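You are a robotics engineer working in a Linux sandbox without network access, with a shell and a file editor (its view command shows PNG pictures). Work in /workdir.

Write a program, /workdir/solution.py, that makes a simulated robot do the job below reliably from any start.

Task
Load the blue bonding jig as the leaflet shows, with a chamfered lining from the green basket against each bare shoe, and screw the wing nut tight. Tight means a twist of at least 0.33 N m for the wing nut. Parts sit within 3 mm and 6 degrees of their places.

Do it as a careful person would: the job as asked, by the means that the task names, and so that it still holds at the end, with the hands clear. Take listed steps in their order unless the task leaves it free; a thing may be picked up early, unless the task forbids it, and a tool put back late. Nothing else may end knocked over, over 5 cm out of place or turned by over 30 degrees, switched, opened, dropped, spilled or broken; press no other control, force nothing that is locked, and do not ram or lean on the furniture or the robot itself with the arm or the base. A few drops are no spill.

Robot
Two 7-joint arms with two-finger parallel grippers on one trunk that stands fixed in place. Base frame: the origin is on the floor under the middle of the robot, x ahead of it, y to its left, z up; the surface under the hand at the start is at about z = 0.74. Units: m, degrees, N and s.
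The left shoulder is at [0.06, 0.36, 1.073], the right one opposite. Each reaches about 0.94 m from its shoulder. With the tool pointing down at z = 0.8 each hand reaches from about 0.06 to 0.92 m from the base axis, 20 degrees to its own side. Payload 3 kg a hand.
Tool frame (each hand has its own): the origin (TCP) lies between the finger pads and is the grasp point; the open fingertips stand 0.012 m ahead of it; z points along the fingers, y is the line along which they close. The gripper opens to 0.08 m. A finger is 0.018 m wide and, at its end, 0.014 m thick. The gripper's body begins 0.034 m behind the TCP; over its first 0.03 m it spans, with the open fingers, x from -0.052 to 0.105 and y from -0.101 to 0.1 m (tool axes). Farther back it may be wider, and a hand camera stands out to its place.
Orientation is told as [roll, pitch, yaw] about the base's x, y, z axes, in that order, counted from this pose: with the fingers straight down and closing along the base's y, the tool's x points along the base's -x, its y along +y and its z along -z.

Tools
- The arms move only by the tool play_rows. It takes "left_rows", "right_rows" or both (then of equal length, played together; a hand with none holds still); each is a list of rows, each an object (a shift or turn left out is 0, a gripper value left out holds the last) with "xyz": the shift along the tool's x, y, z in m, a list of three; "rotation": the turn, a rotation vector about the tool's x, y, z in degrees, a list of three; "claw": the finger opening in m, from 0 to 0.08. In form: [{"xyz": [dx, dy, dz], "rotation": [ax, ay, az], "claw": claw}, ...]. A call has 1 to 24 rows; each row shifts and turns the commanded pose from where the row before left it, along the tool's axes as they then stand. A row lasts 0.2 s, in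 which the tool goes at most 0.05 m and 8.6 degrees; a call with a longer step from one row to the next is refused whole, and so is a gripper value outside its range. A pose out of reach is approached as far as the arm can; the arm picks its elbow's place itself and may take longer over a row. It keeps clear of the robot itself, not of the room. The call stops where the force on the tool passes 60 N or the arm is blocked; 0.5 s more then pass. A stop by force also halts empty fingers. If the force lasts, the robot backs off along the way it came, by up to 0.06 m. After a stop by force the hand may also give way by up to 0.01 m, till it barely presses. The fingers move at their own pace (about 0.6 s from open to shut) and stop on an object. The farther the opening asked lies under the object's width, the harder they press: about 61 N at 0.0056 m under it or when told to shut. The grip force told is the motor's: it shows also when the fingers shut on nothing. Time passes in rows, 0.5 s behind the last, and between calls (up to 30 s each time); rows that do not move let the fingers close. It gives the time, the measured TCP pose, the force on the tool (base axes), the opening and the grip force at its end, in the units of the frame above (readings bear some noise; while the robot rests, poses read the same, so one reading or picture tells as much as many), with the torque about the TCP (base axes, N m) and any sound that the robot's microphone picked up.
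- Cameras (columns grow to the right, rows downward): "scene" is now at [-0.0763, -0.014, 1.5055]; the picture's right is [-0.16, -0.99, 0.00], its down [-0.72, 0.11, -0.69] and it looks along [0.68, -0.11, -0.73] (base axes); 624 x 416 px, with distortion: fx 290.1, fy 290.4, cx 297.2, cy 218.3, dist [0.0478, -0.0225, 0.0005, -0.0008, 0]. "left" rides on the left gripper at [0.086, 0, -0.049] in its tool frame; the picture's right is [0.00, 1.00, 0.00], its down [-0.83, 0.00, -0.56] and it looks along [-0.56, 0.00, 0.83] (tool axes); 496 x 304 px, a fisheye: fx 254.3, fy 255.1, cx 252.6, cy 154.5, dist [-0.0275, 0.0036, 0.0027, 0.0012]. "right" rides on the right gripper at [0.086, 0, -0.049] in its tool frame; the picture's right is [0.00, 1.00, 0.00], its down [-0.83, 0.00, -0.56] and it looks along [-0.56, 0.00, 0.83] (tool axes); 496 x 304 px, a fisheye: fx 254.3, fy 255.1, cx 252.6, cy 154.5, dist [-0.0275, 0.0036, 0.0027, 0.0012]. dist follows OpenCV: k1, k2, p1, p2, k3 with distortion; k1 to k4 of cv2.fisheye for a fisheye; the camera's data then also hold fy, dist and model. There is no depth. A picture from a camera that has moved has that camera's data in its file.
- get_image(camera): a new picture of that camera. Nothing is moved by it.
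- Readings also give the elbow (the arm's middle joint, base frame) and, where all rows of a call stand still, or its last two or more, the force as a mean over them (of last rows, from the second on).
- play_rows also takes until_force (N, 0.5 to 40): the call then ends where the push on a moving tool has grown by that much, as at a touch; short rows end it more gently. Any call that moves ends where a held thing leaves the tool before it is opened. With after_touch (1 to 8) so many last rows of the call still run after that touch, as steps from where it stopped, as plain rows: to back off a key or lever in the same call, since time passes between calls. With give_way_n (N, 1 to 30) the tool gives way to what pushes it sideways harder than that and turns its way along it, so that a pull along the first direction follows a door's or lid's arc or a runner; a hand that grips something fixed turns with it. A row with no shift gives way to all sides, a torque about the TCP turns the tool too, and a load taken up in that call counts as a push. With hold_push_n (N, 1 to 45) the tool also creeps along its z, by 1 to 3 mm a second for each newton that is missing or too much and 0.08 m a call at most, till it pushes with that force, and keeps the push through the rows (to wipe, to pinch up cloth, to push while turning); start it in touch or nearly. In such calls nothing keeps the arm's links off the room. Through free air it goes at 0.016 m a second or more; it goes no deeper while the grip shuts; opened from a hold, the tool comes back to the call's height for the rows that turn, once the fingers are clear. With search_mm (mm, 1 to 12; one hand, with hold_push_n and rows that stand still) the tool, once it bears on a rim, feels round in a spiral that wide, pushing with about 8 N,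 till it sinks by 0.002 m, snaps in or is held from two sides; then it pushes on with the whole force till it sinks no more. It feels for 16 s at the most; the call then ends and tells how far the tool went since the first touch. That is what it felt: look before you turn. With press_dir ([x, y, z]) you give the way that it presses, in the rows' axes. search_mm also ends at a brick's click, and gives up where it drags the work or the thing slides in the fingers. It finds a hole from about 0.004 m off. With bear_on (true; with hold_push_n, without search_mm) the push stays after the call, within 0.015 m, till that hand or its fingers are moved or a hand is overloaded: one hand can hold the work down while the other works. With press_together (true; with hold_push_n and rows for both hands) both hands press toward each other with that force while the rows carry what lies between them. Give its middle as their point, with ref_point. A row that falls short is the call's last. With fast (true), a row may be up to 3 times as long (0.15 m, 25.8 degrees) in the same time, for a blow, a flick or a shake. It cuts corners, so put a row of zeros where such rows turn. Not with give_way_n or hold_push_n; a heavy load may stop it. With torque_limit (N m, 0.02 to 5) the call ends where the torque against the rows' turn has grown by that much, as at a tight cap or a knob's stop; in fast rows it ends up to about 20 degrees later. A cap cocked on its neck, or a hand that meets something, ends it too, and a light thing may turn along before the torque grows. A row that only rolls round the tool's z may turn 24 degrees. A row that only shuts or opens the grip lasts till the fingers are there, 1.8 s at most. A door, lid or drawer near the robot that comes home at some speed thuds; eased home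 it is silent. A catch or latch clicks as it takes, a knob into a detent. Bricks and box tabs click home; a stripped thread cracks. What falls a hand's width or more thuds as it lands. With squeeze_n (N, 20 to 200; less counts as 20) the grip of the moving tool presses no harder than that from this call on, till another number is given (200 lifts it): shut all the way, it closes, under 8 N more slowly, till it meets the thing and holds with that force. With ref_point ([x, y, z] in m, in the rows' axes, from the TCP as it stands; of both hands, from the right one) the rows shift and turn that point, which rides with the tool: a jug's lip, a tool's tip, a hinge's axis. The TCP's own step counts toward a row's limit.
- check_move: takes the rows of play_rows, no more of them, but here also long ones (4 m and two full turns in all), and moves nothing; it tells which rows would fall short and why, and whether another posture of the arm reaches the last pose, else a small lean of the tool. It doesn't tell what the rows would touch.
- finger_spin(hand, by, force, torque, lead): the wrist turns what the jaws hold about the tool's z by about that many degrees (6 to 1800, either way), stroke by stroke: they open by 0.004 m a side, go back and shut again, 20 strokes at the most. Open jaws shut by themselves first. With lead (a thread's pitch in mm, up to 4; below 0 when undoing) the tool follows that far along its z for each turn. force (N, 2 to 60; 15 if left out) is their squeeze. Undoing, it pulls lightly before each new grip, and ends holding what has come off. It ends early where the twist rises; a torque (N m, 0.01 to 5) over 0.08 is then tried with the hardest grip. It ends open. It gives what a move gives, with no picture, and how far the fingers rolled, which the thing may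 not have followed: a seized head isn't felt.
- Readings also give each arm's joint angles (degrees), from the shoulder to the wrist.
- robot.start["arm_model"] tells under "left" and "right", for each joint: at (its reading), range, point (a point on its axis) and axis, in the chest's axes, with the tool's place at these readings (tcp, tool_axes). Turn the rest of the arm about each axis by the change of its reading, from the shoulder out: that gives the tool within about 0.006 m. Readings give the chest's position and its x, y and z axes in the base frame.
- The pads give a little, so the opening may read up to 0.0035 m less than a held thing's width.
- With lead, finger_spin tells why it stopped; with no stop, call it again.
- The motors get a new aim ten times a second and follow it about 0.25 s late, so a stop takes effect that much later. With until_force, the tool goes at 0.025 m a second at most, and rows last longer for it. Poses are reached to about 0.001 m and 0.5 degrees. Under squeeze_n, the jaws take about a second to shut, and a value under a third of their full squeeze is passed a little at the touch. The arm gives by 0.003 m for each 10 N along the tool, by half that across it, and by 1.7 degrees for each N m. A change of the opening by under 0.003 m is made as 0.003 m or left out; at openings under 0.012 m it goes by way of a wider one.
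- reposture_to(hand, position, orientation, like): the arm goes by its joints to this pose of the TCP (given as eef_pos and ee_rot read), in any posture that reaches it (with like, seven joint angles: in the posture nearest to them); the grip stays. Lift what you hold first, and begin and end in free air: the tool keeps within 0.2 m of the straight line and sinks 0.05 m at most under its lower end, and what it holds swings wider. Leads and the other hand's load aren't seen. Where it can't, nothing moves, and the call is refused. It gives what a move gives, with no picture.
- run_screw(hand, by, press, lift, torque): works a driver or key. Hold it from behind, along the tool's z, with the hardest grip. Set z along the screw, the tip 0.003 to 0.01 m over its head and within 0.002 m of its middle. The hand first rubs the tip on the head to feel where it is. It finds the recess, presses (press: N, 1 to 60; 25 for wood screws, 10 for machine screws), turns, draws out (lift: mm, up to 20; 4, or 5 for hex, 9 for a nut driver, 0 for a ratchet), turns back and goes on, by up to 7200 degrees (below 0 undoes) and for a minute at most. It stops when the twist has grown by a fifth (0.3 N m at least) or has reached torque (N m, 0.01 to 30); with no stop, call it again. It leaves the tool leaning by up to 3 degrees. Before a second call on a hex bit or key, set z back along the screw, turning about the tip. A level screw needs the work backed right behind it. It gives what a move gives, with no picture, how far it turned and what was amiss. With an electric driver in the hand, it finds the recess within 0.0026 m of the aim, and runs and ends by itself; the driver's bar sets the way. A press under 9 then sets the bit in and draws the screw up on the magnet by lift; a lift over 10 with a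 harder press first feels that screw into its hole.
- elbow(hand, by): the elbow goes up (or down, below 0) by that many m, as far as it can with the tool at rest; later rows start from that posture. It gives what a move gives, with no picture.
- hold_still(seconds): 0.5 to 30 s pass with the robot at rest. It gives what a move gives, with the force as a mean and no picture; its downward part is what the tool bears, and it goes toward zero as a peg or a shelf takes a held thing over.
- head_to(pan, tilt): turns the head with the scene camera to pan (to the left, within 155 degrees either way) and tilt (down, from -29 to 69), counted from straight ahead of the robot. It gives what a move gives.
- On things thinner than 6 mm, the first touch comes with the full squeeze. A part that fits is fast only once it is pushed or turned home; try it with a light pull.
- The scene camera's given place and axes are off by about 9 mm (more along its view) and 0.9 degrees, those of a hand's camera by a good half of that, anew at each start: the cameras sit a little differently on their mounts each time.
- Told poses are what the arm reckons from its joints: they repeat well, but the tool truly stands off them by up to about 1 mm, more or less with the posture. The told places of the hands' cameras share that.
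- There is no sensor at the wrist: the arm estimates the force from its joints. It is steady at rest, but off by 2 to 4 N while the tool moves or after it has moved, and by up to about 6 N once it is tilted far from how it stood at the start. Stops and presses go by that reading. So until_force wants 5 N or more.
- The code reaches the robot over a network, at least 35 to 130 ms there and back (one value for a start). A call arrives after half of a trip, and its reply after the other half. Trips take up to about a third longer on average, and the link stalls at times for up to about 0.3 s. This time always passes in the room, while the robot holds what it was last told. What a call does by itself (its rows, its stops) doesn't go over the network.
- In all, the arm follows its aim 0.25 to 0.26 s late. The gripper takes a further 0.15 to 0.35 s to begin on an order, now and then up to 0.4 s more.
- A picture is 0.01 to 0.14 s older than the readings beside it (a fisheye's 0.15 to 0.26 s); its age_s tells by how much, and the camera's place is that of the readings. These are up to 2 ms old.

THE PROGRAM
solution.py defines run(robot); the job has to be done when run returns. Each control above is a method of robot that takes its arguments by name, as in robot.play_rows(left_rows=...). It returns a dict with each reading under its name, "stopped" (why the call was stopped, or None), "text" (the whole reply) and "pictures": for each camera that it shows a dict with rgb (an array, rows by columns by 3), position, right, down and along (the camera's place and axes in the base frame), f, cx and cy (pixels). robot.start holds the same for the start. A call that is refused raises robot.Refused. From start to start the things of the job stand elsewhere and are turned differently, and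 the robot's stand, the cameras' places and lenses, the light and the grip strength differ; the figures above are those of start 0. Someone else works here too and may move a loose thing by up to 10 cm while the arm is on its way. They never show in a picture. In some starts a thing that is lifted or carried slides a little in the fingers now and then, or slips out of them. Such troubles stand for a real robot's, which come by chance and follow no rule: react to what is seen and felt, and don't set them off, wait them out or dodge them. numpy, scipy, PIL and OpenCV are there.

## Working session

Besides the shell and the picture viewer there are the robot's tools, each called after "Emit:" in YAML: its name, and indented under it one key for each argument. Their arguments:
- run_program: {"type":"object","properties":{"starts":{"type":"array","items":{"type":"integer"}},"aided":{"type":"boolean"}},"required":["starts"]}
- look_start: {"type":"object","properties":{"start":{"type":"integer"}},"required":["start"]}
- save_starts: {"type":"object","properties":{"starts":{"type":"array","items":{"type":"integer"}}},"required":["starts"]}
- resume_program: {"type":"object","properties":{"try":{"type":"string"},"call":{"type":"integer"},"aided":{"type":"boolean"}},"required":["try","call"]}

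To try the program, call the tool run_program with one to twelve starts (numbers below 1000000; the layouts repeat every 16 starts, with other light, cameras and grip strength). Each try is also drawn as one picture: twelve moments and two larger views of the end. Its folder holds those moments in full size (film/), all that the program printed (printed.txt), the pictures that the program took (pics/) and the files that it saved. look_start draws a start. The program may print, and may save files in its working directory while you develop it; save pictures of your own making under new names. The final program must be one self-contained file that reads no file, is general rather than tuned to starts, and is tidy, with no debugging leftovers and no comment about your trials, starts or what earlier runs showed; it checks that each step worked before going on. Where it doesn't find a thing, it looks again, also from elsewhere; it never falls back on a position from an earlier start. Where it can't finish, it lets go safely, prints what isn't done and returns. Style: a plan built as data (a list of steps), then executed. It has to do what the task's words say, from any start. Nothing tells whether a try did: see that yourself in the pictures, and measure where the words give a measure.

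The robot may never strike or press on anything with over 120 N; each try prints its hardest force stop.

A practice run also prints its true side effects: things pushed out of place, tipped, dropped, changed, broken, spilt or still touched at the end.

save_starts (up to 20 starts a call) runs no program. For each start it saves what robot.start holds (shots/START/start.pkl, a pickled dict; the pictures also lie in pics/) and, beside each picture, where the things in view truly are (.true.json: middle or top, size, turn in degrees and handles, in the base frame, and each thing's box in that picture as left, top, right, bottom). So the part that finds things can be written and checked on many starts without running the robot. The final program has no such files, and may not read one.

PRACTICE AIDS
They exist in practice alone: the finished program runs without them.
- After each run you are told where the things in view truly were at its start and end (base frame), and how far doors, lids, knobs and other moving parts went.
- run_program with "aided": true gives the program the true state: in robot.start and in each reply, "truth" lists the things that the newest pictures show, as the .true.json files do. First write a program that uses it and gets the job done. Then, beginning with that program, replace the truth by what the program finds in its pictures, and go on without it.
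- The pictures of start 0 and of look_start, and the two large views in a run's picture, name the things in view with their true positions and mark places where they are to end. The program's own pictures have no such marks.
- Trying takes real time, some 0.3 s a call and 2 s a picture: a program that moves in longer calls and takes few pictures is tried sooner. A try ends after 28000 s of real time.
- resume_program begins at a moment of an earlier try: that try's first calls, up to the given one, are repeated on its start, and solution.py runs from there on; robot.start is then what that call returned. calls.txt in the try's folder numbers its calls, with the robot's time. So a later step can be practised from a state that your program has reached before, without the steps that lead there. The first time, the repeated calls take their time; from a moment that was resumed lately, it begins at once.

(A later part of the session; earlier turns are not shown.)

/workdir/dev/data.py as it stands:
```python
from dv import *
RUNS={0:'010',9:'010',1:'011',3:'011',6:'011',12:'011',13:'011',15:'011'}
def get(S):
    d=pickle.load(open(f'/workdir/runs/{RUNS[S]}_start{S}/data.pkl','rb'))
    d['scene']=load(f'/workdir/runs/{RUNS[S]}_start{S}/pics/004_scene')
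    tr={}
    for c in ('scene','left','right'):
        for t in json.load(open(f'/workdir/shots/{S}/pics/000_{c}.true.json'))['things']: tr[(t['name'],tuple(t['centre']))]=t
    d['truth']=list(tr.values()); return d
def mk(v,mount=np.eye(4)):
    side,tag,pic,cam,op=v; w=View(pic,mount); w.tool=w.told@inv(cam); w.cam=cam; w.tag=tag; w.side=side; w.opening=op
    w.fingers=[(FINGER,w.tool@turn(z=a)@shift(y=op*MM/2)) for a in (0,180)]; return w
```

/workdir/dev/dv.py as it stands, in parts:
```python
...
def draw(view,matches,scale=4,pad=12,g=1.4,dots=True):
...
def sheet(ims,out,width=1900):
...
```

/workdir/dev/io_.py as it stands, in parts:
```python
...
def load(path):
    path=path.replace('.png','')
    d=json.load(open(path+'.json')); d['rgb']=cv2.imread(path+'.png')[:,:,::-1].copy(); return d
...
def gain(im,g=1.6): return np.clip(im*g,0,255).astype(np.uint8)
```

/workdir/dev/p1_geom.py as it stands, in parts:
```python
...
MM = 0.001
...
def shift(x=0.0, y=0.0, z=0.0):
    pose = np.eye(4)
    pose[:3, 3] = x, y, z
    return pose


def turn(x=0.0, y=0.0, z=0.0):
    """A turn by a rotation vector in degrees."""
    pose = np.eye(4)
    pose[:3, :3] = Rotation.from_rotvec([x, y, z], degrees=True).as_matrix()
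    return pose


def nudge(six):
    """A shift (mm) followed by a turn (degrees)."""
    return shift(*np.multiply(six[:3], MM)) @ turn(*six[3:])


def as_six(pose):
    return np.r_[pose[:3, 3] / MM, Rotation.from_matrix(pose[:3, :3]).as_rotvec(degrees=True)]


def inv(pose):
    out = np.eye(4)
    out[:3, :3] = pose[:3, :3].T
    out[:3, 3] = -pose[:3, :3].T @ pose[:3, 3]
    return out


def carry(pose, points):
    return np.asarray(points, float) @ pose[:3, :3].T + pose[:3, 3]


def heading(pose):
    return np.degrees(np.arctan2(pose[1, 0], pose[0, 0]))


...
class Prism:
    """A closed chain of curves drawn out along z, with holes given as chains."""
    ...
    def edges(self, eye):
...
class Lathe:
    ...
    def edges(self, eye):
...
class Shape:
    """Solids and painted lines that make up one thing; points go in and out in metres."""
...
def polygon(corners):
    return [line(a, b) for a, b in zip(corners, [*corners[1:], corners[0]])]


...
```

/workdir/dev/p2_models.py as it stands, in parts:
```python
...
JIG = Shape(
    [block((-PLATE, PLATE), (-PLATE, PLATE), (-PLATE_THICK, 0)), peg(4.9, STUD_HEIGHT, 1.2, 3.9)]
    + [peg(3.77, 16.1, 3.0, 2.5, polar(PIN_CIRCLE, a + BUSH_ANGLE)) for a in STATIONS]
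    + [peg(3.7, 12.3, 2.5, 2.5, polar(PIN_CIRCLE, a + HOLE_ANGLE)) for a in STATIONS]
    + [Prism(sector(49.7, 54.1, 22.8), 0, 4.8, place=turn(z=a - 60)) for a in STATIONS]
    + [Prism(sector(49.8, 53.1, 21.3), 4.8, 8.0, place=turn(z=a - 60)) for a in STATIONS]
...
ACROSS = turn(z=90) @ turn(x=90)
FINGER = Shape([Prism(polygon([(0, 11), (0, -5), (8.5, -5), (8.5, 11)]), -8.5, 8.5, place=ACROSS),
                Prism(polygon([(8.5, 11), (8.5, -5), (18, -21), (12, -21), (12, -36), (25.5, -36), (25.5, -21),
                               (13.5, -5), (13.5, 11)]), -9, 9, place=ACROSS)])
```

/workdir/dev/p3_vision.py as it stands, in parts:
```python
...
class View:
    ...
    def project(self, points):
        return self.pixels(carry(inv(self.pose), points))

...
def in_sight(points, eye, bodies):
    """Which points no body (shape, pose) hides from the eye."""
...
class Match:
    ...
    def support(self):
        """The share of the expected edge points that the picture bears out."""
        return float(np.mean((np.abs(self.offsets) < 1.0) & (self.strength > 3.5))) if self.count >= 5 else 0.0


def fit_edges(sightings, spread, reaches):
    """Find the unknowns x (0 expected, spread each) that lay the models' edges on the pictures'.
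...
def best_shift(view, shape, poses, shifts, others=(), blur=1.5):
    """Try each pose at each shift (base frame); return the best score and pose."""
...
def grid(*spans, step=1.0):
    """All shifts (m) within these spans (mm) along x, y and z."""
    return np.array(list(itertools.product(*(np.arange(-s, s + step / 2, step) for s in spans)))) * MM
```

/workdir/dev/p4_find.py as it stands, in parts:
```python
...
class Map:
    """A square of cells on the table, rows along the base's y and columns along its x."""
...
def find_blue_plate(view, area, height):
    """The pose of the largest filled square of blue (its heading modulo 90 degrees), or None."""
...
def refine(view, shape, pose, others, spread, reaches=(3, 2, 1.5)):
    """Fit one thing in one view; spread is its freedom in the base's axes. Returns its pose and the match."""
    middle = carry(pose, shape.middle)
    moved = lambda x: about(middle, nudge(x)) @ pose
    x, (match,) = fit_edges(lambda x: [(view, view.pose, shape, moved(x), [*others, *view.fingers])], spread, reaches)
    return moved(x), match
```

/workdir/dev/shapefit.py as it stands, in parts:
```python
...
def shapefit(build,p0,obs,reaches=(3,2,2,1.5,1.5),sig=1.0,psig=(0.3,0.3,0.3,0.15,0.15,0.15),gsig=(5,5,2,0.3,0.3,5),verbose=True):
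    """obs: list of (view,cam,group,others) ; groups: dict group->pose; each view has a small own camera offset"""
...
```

View /workdir/v/a.png

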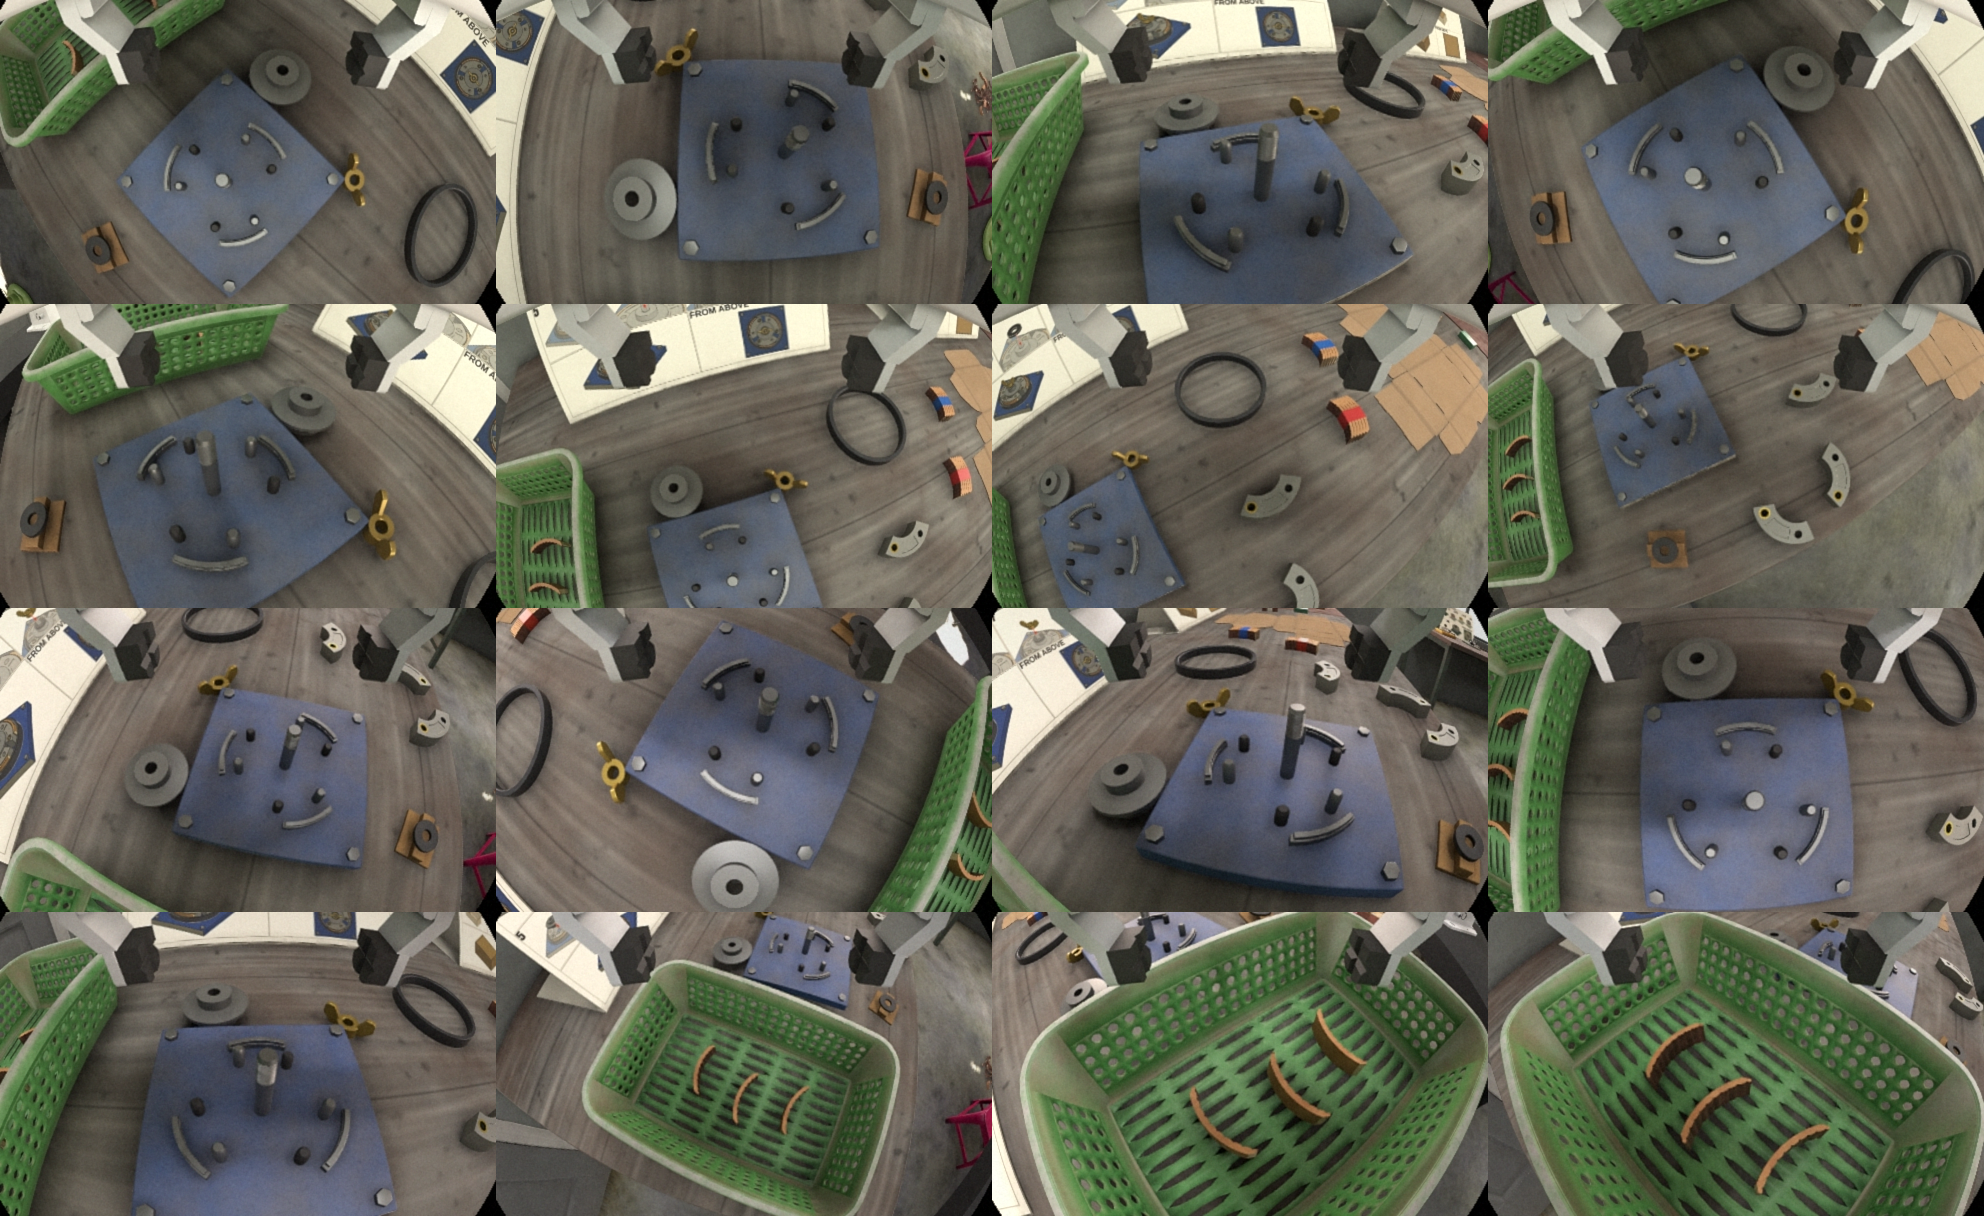

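```bash
cd /workdir/dev; cat >> p4_find.py <<'E'


def spot_jig(view, guess, quarters=(0,)):
    """The jig's pose as one view has it, and the support for that."""
    found = []
    for quarter in quarters:
        poses = [guess @ shift(z=z * MM) @ turn(z=quarter + a) for z in (-8, 0, 8) for a in (-3, 0, 3)]
        pose = best_shift(view, JIG, poses, grid(24, 24, 0, step=2), view.fingers, blur=2)[1]
        pose, match = refine(view, JIG, pose, [], [10, 10, 10, 2, 2, 3], (6, 4, 3, 2))
        found.append((match.support(), pose))
    return max(found, key=lambda f: f[0])


def calibrate(views, spotted):
    """From several views of the jig: how the camera sits on its mount, where the jig is, and the supports."""
    first, seen = spotted[0], [inv(view.pose) @ pose for view, pose in zip(views, spotted)]
    gaps = lambda x: np.r_[[as_six(inv(first @ nudge(x[6:])) @ view.told @ nudge(x[:6]) @ pose) * [1, 1, 1, 2, 2, 2]
                            for view, pose in zip(views, seen)]].ravel()
    rough = least_squares(lambda x: np.r_[gaps(x), x[:6] / MOUNT_SPREAD / 4], np.zeros(12), loss="soft_l1", f_scale=0.5).x
    mount, jig = (lambda x: nudge(rough[:6] + x[:6])), (lambda x: first @ nudge(rough[6:] + x[6:]))
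    x, matches = fit_edges(lambda x: [(view, view.told @ mount(x), JIG, jig(x), view.fingers) for view in views],
                           [*MOUNT_SPREAD, 20, 20, 10, 1, 1, 10], (3, 2, 1.5))
    return mount(x), jig(x), [match.support() for match in matches]
E
sed -i 's/^def spot_jig/MOUNT_SPREAD = np.array([5, 5, 8, 1, 1, 1])\n\n\ndef spot_jig/' p4_find.py
cat > c1.py <<'E'
from data import *
out={}
for S in RUNS:
    d=get(S)
    for side in ('right','left'):
        V=[mk(v) for v in d['views'] if v[0]==side and v[1]=='jig']
        if not V: continue
        t=time.time()
        J=find_blue_plate(V[0],Map(d['J'][:2,3],0.16,0.002),0.753)
        if J is None: print('no plate'); J=d['J']
        sup,J=spot_jig(V[0],J,(0,90,180,270))
        J0=shift(*J[:3,3])@turn(z=heading(J))
        sp=[(sup,J)]+[spot_jig(v,J0) for v in V[1:]]
        t1=time.time()
        m,J,s=calibrate(V,[p for _,p in sp])
        print(S,side,np.array([a for a,_ in sp]),'mount',as_six(m),'jig',as_six(J),np.array(s),round(t1-t,1),round(time.time()-t1,1))
        out[S,side]=m,J
pickle.dump(out,open('/workdir/v/cal.pkl','wb'))
E
python c1.py
```

```text
0 right [0.84 0.82 0.89 0.88 0.82] mount [3.29 7.11 3.02 0.53 0.08 0.03] jig [652.73 -82.52 755.03  -0.33   0.01  42.01] [0.85 0.83 0.49 0.89 0.81] 8.3 2.1
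0 left [0.85 0.85 0.88 0.88 0.82] mount [ 4.61  1.45  9.29 -0.26  0.7  -0.05] jig [652.33 -83.06 753.02  -0.19  -0.16  42.67] [0.46 0.83 0.88 0.85 0.82] 8.3 2.3
9 right [0.81 0.88 0.86 0.87 0.89] mount [-2.94 -3.5   4.    0.81  0.83 -0.67] jig [ 529.54 -389.28  751.62   -0.08   -0.05    5.12] [0.84 0.86 0.87 0.85 0.75] 8.4 2.4
1 right [0.84 0.86 0.87 0.79 0.82] mount [ 5.5  -2.47 -9.02  0.08  0.36 -0.53] jig [706.54  48.21 755.41  -0.03   0.51  52.34] [0.85 0.75 0.84 0.57 0.79] 8.5 2.4
1 left [0.78 0.78 0.77 0.76 0.79] mount [-4.64  1.18  1.77 -0.47  0.63  0.61] jig [706.54  47.72 755.33   0.6   -0.02  51.07] [0.77 0.65 0.78 0.58 0.76] 8.4 2.2
3 right [0.75 0.78 0.73 0.77 0.75] mount [-3.97 -2.84 -1.93  0.13  1.13 -0.55] jig [502.63  -8.36 755.01  -0.3    0.02   1.66] [0.76 0.77 0.72 0.75 0.74] 8.1 2.2
3 left [0.84 0.85 0.85 0.82 0.81] mount [ 0.31 -1.07  1.53 -0.15 -0.36 -0.04] jig [503.16  -8.38 754.81  -0.13  -0.02   1.21] [0.83 0.79 0.83 0.79 0.79] 8.3 2.2
6 right [0.8  0.84 0.87 0.85 0.83] mount [-2.18  0.3   1.13  0.56 -0.28  0.38] jig [659.12  15.47 747.15  -0.19   0.32  46.89] [0.76 0.83 0.86 0.86 0.48] 8.7 2.3
6 left [0.86 0.8  0.86 0.78 0.81] mount [ 2.75  0.76 -7.6   0.05  0.52  0.49] jig [658.29  15.61 746.68   0.26  -0.14  46.28] [0.87 0.73 0.86 0.78 0.71] 8.2 2.2
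12 right [0.81 0.8  0.83 0.81 0.81] mount [-1.77 -3.37  3.83  0.6   0.34  0.35] jig [655.01 -41.79 750.75   0.28   0.09  39.59] [0.78 0.75 0.65 0.75 0.7 ] 8.6 2.4
12 left [0.86 0.83 0.86 0.83 0.82] mount [ 1.06 -2.76 10.13 -0.23 -0.09 -0.7 ] jig [655.31 -41.8  753.1   -0.08   0.09  39.7 ] [0.85 0.82 0.88 0.85 0.83] 9.0 2.2
13 right [0.82 0.83 0.86 0.82 0.85] mount [-2.58 -0.08 -6.35  0.68 -0.32  0.3 ] jig [635.57  77.83 758.56   0.26   0.55  46.75] [0.79 0.81 0.85 0.74 0.83] 8.6 2.3
13 left [0.89 0.89 0.91 0.88 0.88] mount [-3.97 -2.98 -0.12  0.01 -0.04 -0.35] jig [635.67  76.88 759.65  -0.09   0.19  47.91] [0.89 0.71 0.91 0.87 0.87] 8.6 2.4
15 right [0.79 0.85 0.85 0.86 0.9 ] mount [-4.13 -0.24 -6.84  0.11 -0.04  0.12] jig [665.12  21.42 754.8    0.03   0.38  43.63] [0.81 0.8  0.85 0.83 0.88] 8.4 2.2
15 left [0.86 0.82 0.87 0.8  0.8 ] mount [-3.92  2.09  0.09  0.26  0.88 -0.19] jig [665.14  21.36 753.83   0.4    0.32  44.76] [0.8  0.67 0.88 0.79 0.71] 8.3 2.2
```

```bash
cd /workdir/dev; cat > c2.py <<'E'
from data import *
cal=pickle.load(open('/workdir/v/cal.pkl','rb'))
ims=[]
for S,side,i in ((13,'left',0),(15,'right',3),(3,'left',1)):
    d=get(S); m,J=cal[S,side]
    v=[mk(x,m) for x in d['views'] if x[0]==side][i]
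    for f,(x0,x1) in zip(v.fingers,((300,496),(0,196))):
        sc=5
        im=cv2.resize(gain(v.rgb[190:,x0:x1,::-1],1.7),None,fx=sc,fy=sc,interpolation=cv2.INTER_CUBIC)
        pts,_,_=FINGER.edges(carry(inv(f[1]),v.pose[:3,3])); P=carry(f[1],pts); P=P[in_sight(P,v.pose[:3,3],[f])]
        if S!=13:
          for p in (v.project(P)-[x0,190]+0.5)*sc-0.5: cv2.circle(im,tuple(np.round(p).astype(int)),1,(0,255,0),-1)
        ims.append(im)
sheet([ims[i] for i in (1,0,3,2,5,4)],'/workdir/v/a.png',2000)
E
python c2.py
```

```text
(no output)
```

View /workdir/v/a.png

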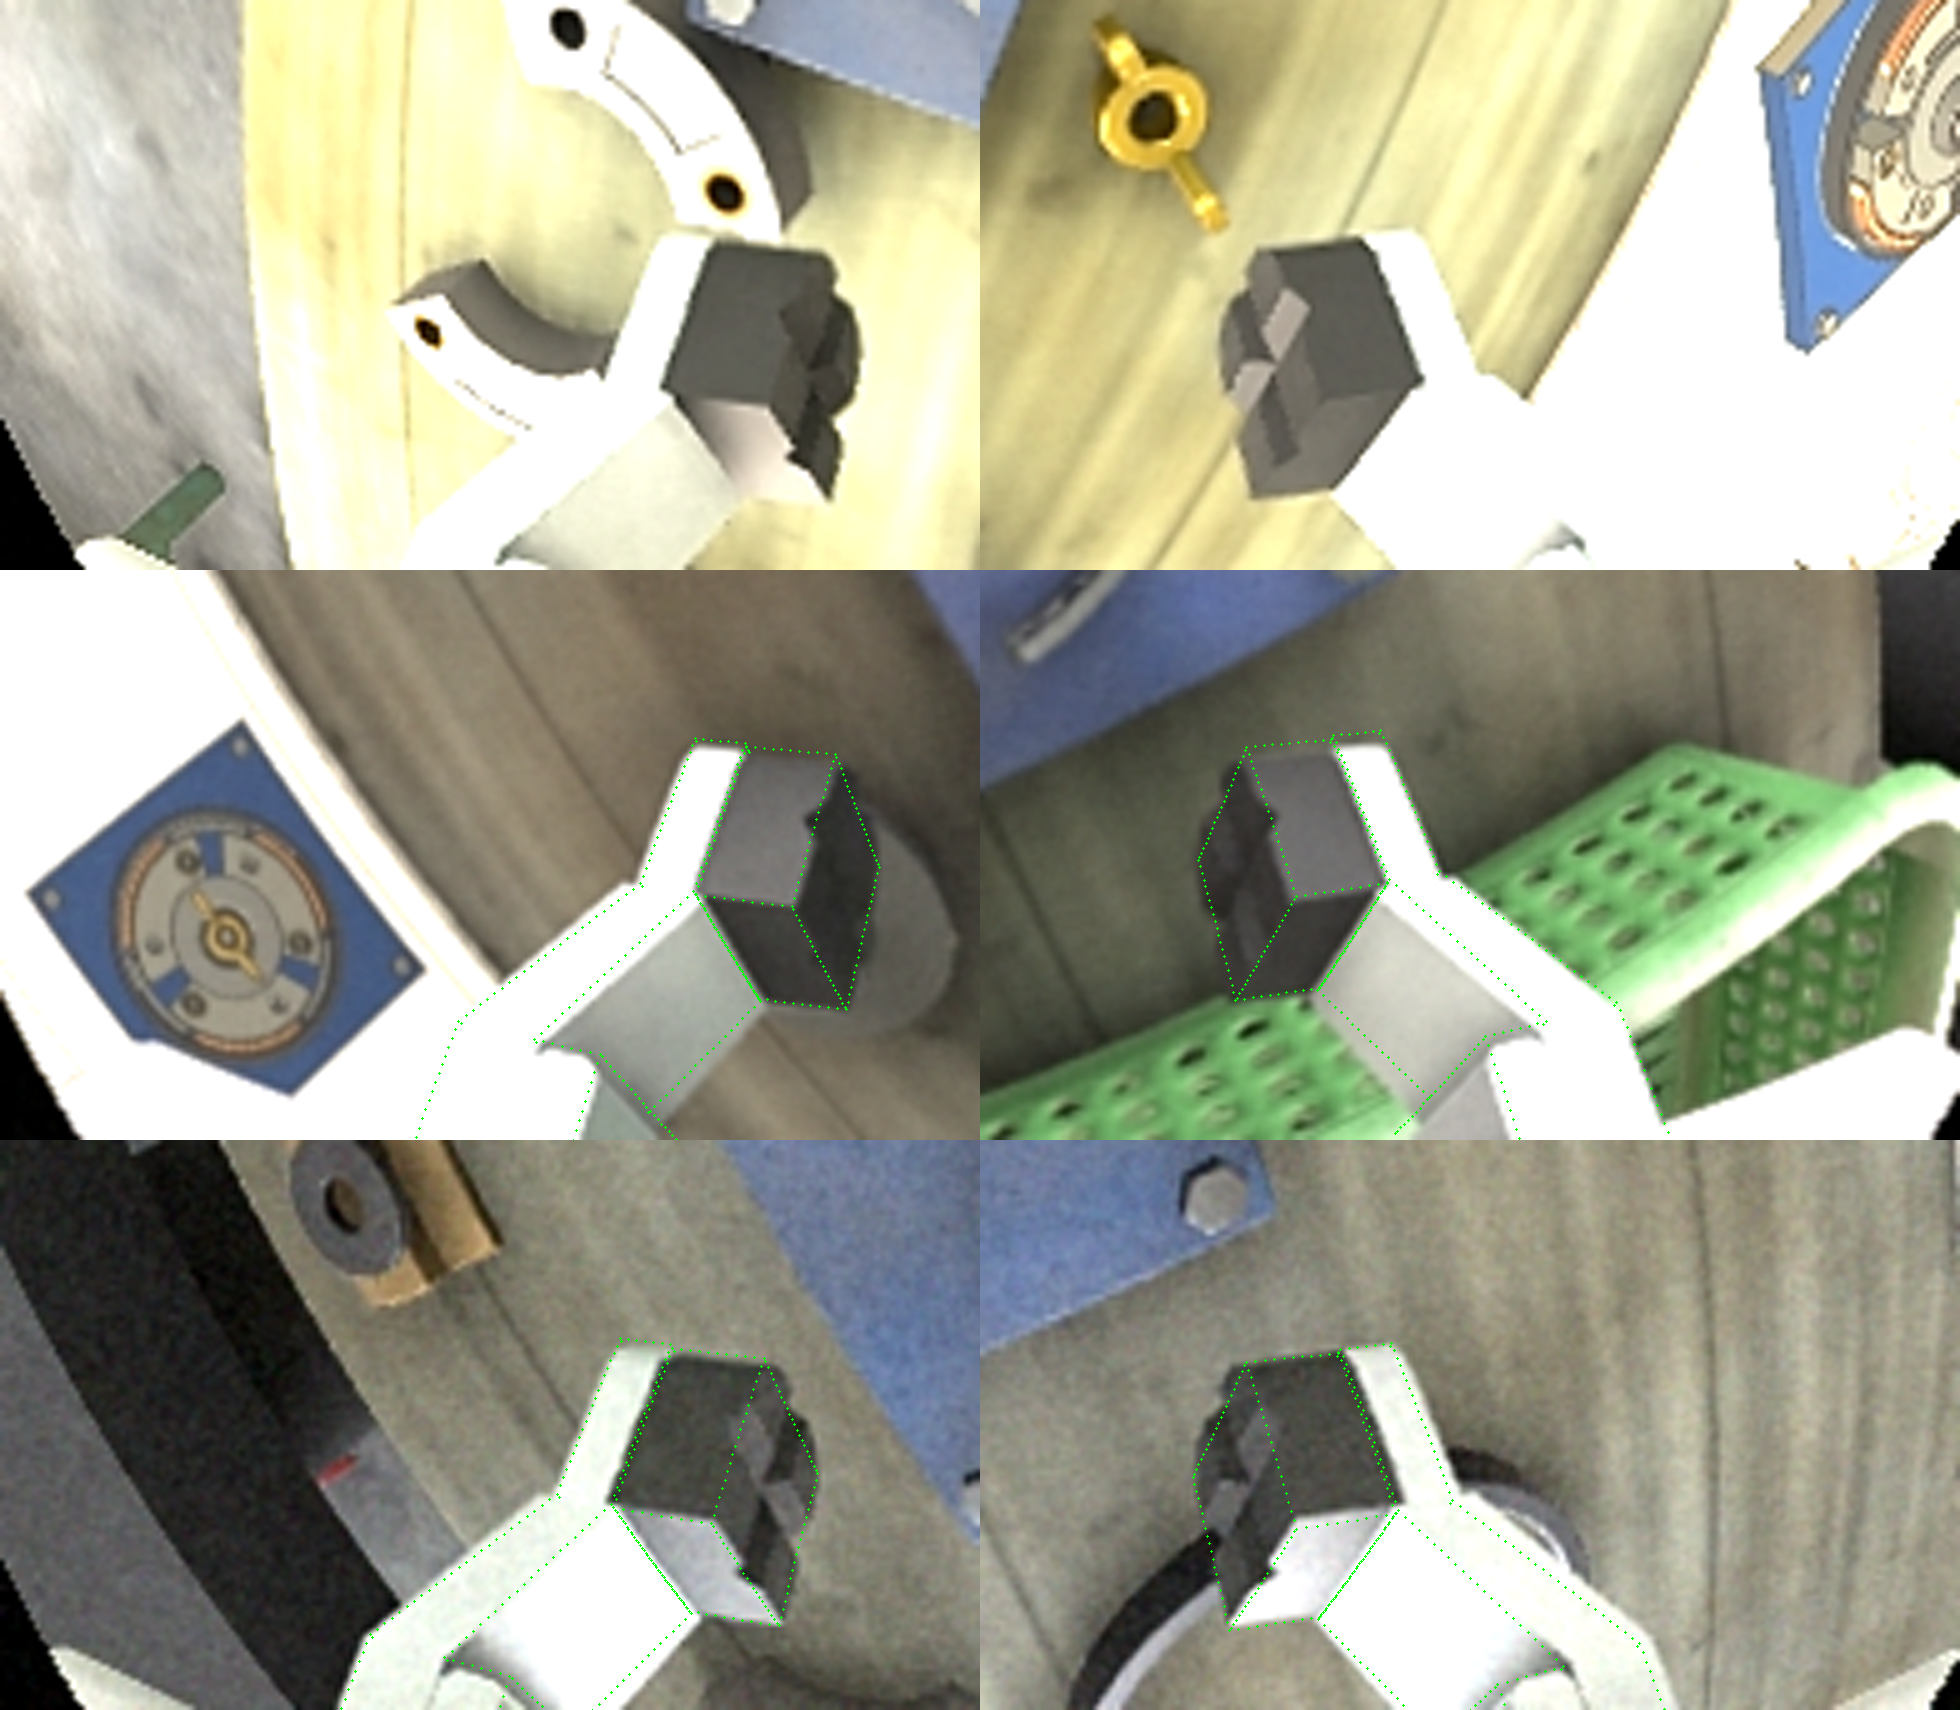

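```bash
cd /workdir/dev; cat > c3.py <<'E'
from data import *
from shapefit import shapefit
cal=pickle.load(open('/workdir/v/cal.pkl','rb'))
obs=[];groups={}
for S in RUNS:
    d=get(S)
    for side in ('left','right'):
        if (S,side) not in cal: continue
        V=[mk(x,cal[S,side][0]) for x in d['views'] if x[0]==side]
        for v in V[0:5:2]: obs.append((v,inv(v.tool)@v.pose,(S,side),[]))
        groups[S,side]=np.eye(4)
def build(y0,z0,z1,t,w,W,tb,zb,zt,yi,zi,yo,zo):
    so=[]
    for a in (0,180):
        P=turn(z=a)@shift(y=40)@ACROSS
        so+=[Prism(polygon([(y0,z1),(y0,z0),(t,z0),(t,z1)]),-w,w,place=P),
             Prism(polygon([(t,zt),(t,z0),(yi,zi),(12,zi),(12,-36),(yo,-36),(yo,zo),(tb,zb),(tb,zt)]),-W,W,place=P)]
    return Shape(so)
p,M=shapefit(build,dict(y0=0.01,z0=-5.01,z1=11.01,t=8.5,w=8.5,W=9,tb=13.5,zb=-5.1,zt=11,yi=18,zi=-21,yo=25.5,zo=-21),(obs,groups),reaches=(3,2,1.5),psig=(0.02,0.02,0.02,0.01,0.01,0.01),gsig=(0.7,0.7,1.3,0.3,0.3,0.5))
sheet([draw(m.view,[m],scale=4) for m in M[1::9]],'/workdir/v/a.png')
E
time python c3.py
```

```text
y0=-0.16(0.05) z0=-4.98(0.26) z1=10.90(0.27) t=8.37(0.07) w=8.50(0.03) W=9.13(0.05) tb=13.58(0.06) zb=-4.18(0.27) zt=10.71(0.27) yi=17.55(0.09) zi=-21.08(0.26) yo=25.53(0.07) zo=-21.02(0.27)
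   (0, 'left') [-0.14  0.04  0.1  -0.06 -0.33 -0.02]
   (0, 'right') [-0.15 -0.24 -0.04  0.1   0.08  0.16]
   (9, 'right') [-0.07 -0.26 -0.13  0.1   0.03 -0.05]
   (1, 'left') [ 0.26 -0.2   0.08  0.1  -0.11  0.38]
   (1, 'right') [-0.2  -0.01  0.11 -0.   -0.02 -0.4 ]
   (3, 'left') [ 0.33  0.13 -0.07 -0.06  0.04 -0.02]
   (3, 'right') [-0.33 -0.16 -0.08  0.07  0.08 -0.14]
   (6, 'left') [ 0.29 -0.08 -0.19 -0.16 -0.06  0.08]
   (6, 'right') [-0.23  0.08  0.01 -0.07 -0.03 -0.35]
   (12, 'left') [-0.12  0.03  0.03 -0.02  0.07  0.07]
   (12, 'right') [-0.27 -0.03  0.32  0.12 -0.26  0.13]
   (13, 'left') [-0.63  0.04  0.28 -0.01  0.    0.03]
   (13, 'right') [-0.5  -0.12  0.23  0.09  0.11  0.59]
   (15, 'left') [-0.27 -0.31  0.14 -0.2   0.11 -0.22]
   (15, 'right') [-0.35  0.   -0.03  0.03  0.02  0.35]
  support [0.55, 0.63, 0.58, 0.47, 0.45, 0.47, 0.7, 0.71, 0.7, 0.44, 0.44, 0.35, 0.52, 0.55, 0.5, 0.7, 0.67, 0.67, 0.64, 0.6, 0.65, 0.28, 0.3, 0.29, 0.58, 0.59, 0.59, 0.57, 0.6, 0.6, 0.45, 0.48, 0.49, 0.74, 0.73, 0.74, 0.43, 0.47, 0.45, 0.43, 0.45, 0.42, 0.64, 0.65, 0.7]
real	0m8.125s
user	0m15.127s
sys	0m0.118s
```

View /workdir/v/a.png

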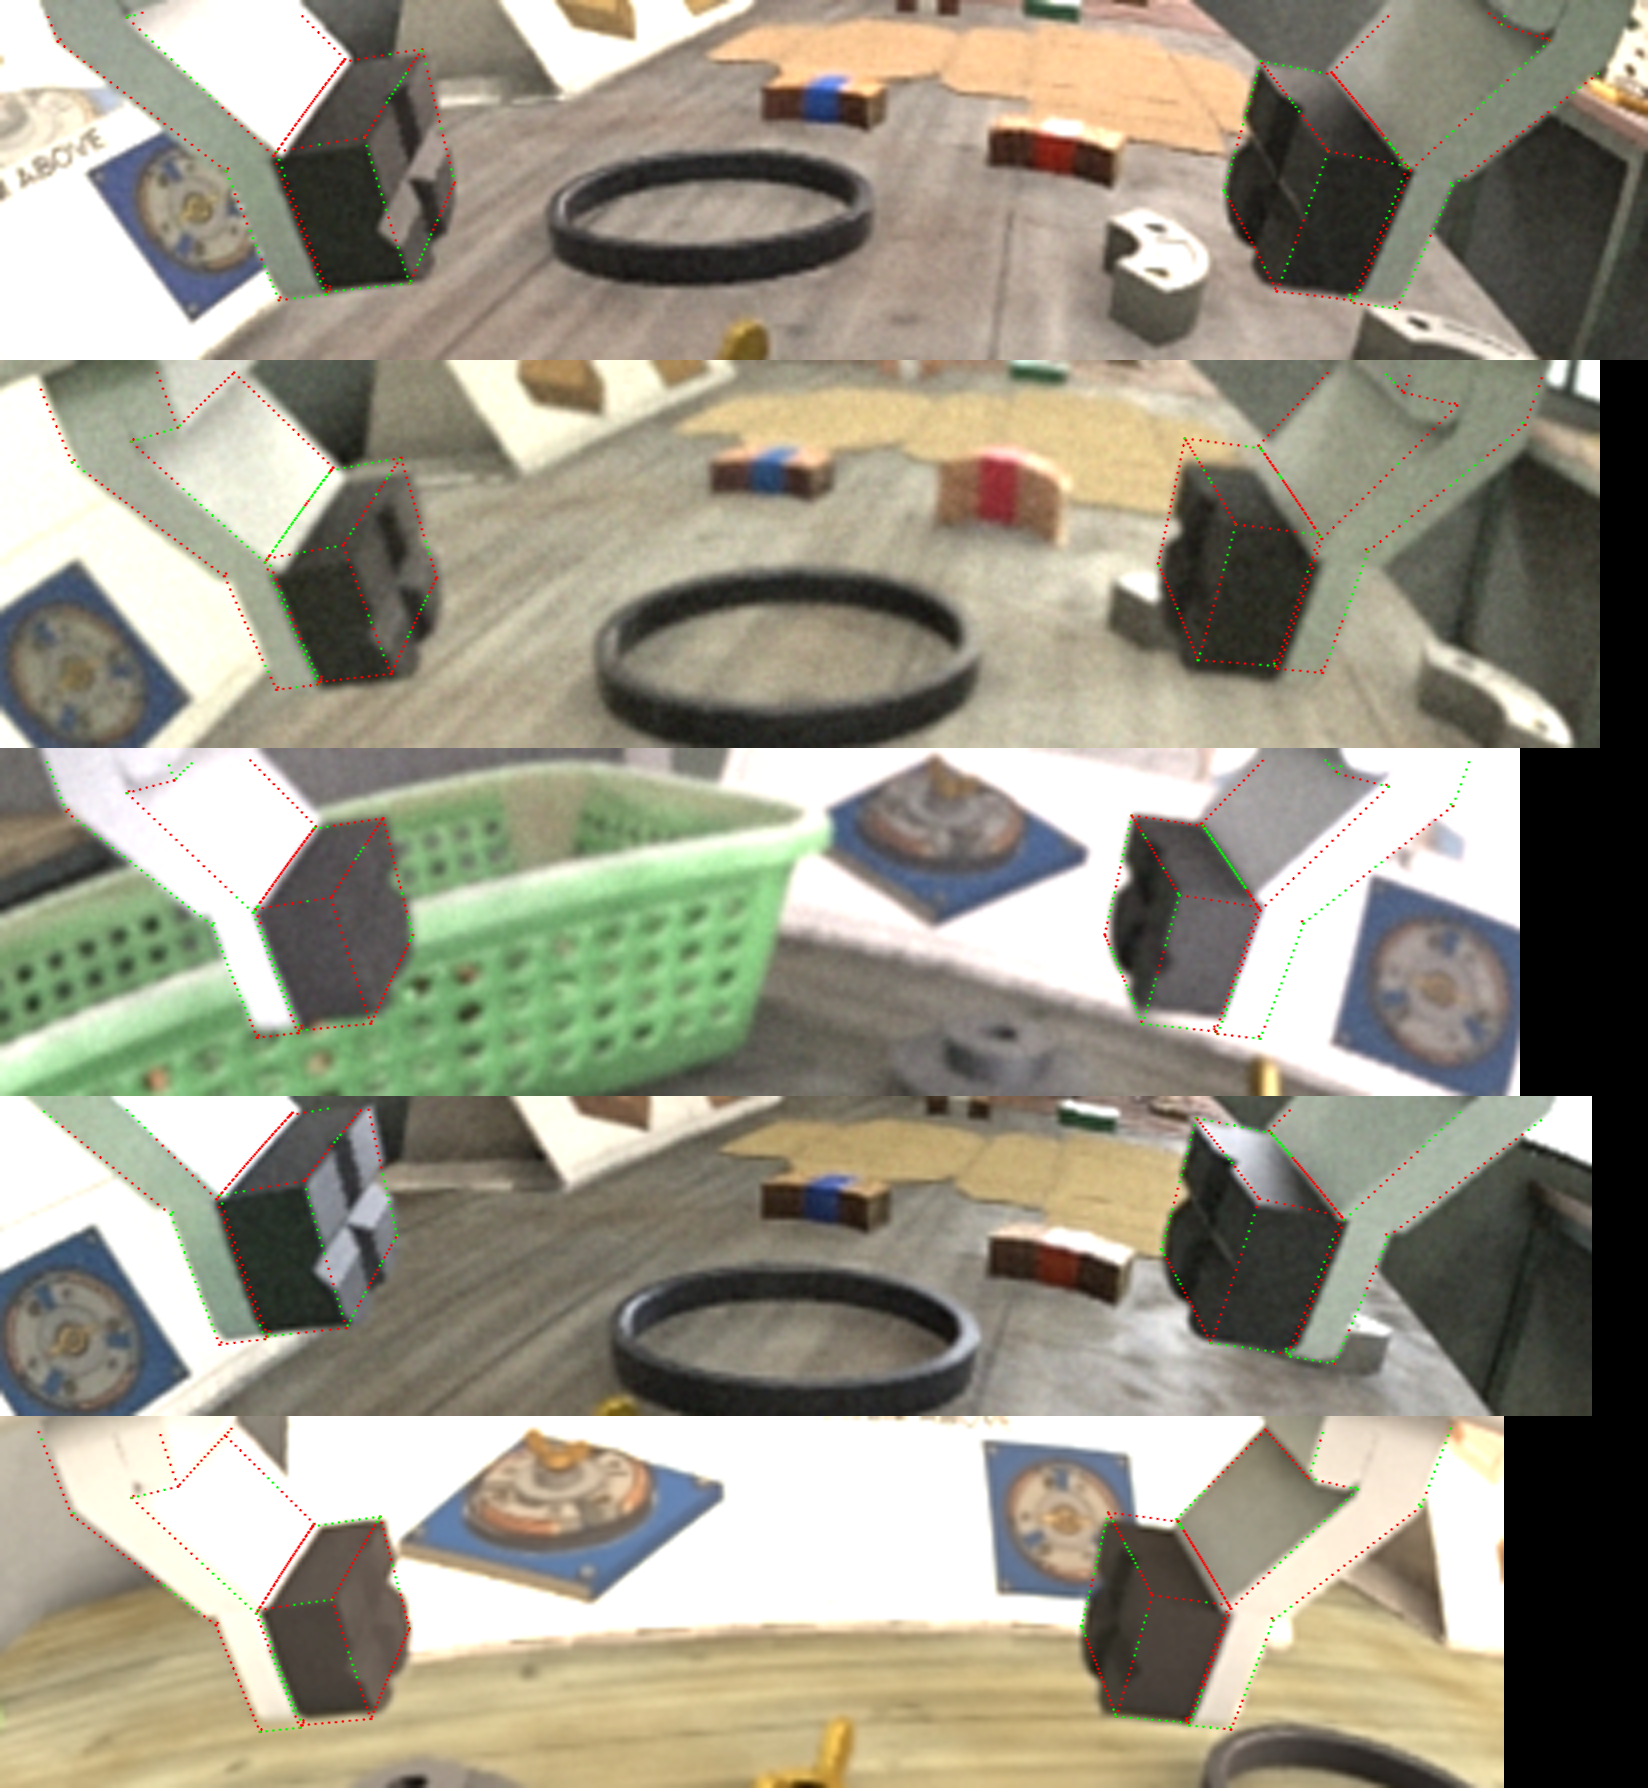

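```bash
cd /workdir/dev; sed -i 's/reaches=(3,2,1.5)/reaches=(8,8,6,6,5,5,4,4,3,3,2,2,2,1.5,1.5)/' c3.py; python c3.py
```

```text
y0=-0.24(0.04) z0=-4.40(0.26) z1=10.68(0.26) t=6.95(0.05) w=8.55(0.02) W=9.28(0.03) tb=13.56(0.05) zb=-3.20(0.27) zt=10.28(0.26) yi=18.03(0.06) zi=-21.63(0.26) yo=25.55(0.06) zo=-20.92(0.27)
   (0, 'left') [-0.14 -0.04  0.02  0.03 -0.43 -0.28]
   (0, 'right') [-0.42 -0.24 -1.72 -0.11 -0.05  0.72]
   (9, 'right') [-0.22 -0.53 -0.58  0.05 -0.   -0.38]
   (1, 'left') [ 0.23 -0.48  1.71 -0.29 -0.36  0.53]
   (1, 'right') [-0.61  0.16  0.69  0.14  0.11 -0.42]
   (3, 'left') [ 0.49  0.1  -0.35  0.17 -0.35 -0.33]
   (3, 'right') [-0.56 -0.48 -0.88  0.12  0.02 -0.61]
   (6, 'left') [-0.72 -0.92  0.1  -0.22 -0.    0.97]
   (6, 'right') [-0.4   0.32 -0.43  0.09  0.02 -0.09]
   (12, 'left') [-0.11  0.12 -0.01  0.14 -0.01  0.31]
   (12, 'right') [-0.68  0.03  2.7  -0.04  0.06  0.37]
   (13, 'left') [-0.8  -0.06 -0.13  0.03  0.04 -0.04]
   (13, 'right') [-0.9  -0.18  0.36 -0.23  0.12  0.87]
   (15, 'left') [-0.87 -0.63  0.73 -0.01  0.07 -0.24]
   (15, 'right') [-0.4  -0.07 -0.6  -0.03  0.08  0.32]
  support [0.65, 0.7, 0.67, 0.74, 0.65, 0.74, 0.74, 0.71, 0.72, 0.64, 0.58, 0.54, 0.6, 0.65, 0.66, 0.69, 0.73, 0.75, 0.59, 0.58, 0.56, 0.54, 0.58, 0.59, 0.6, 0.61, 0.65, 0.62, 0.7, 0.65, 0.57, 0.59, 0.68, 0.74, 0.73, 0.76, 0.64, 0.61, 0.69, 0.59, 0.61, 0.58, 0.66, 0.61, 0.72]
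```

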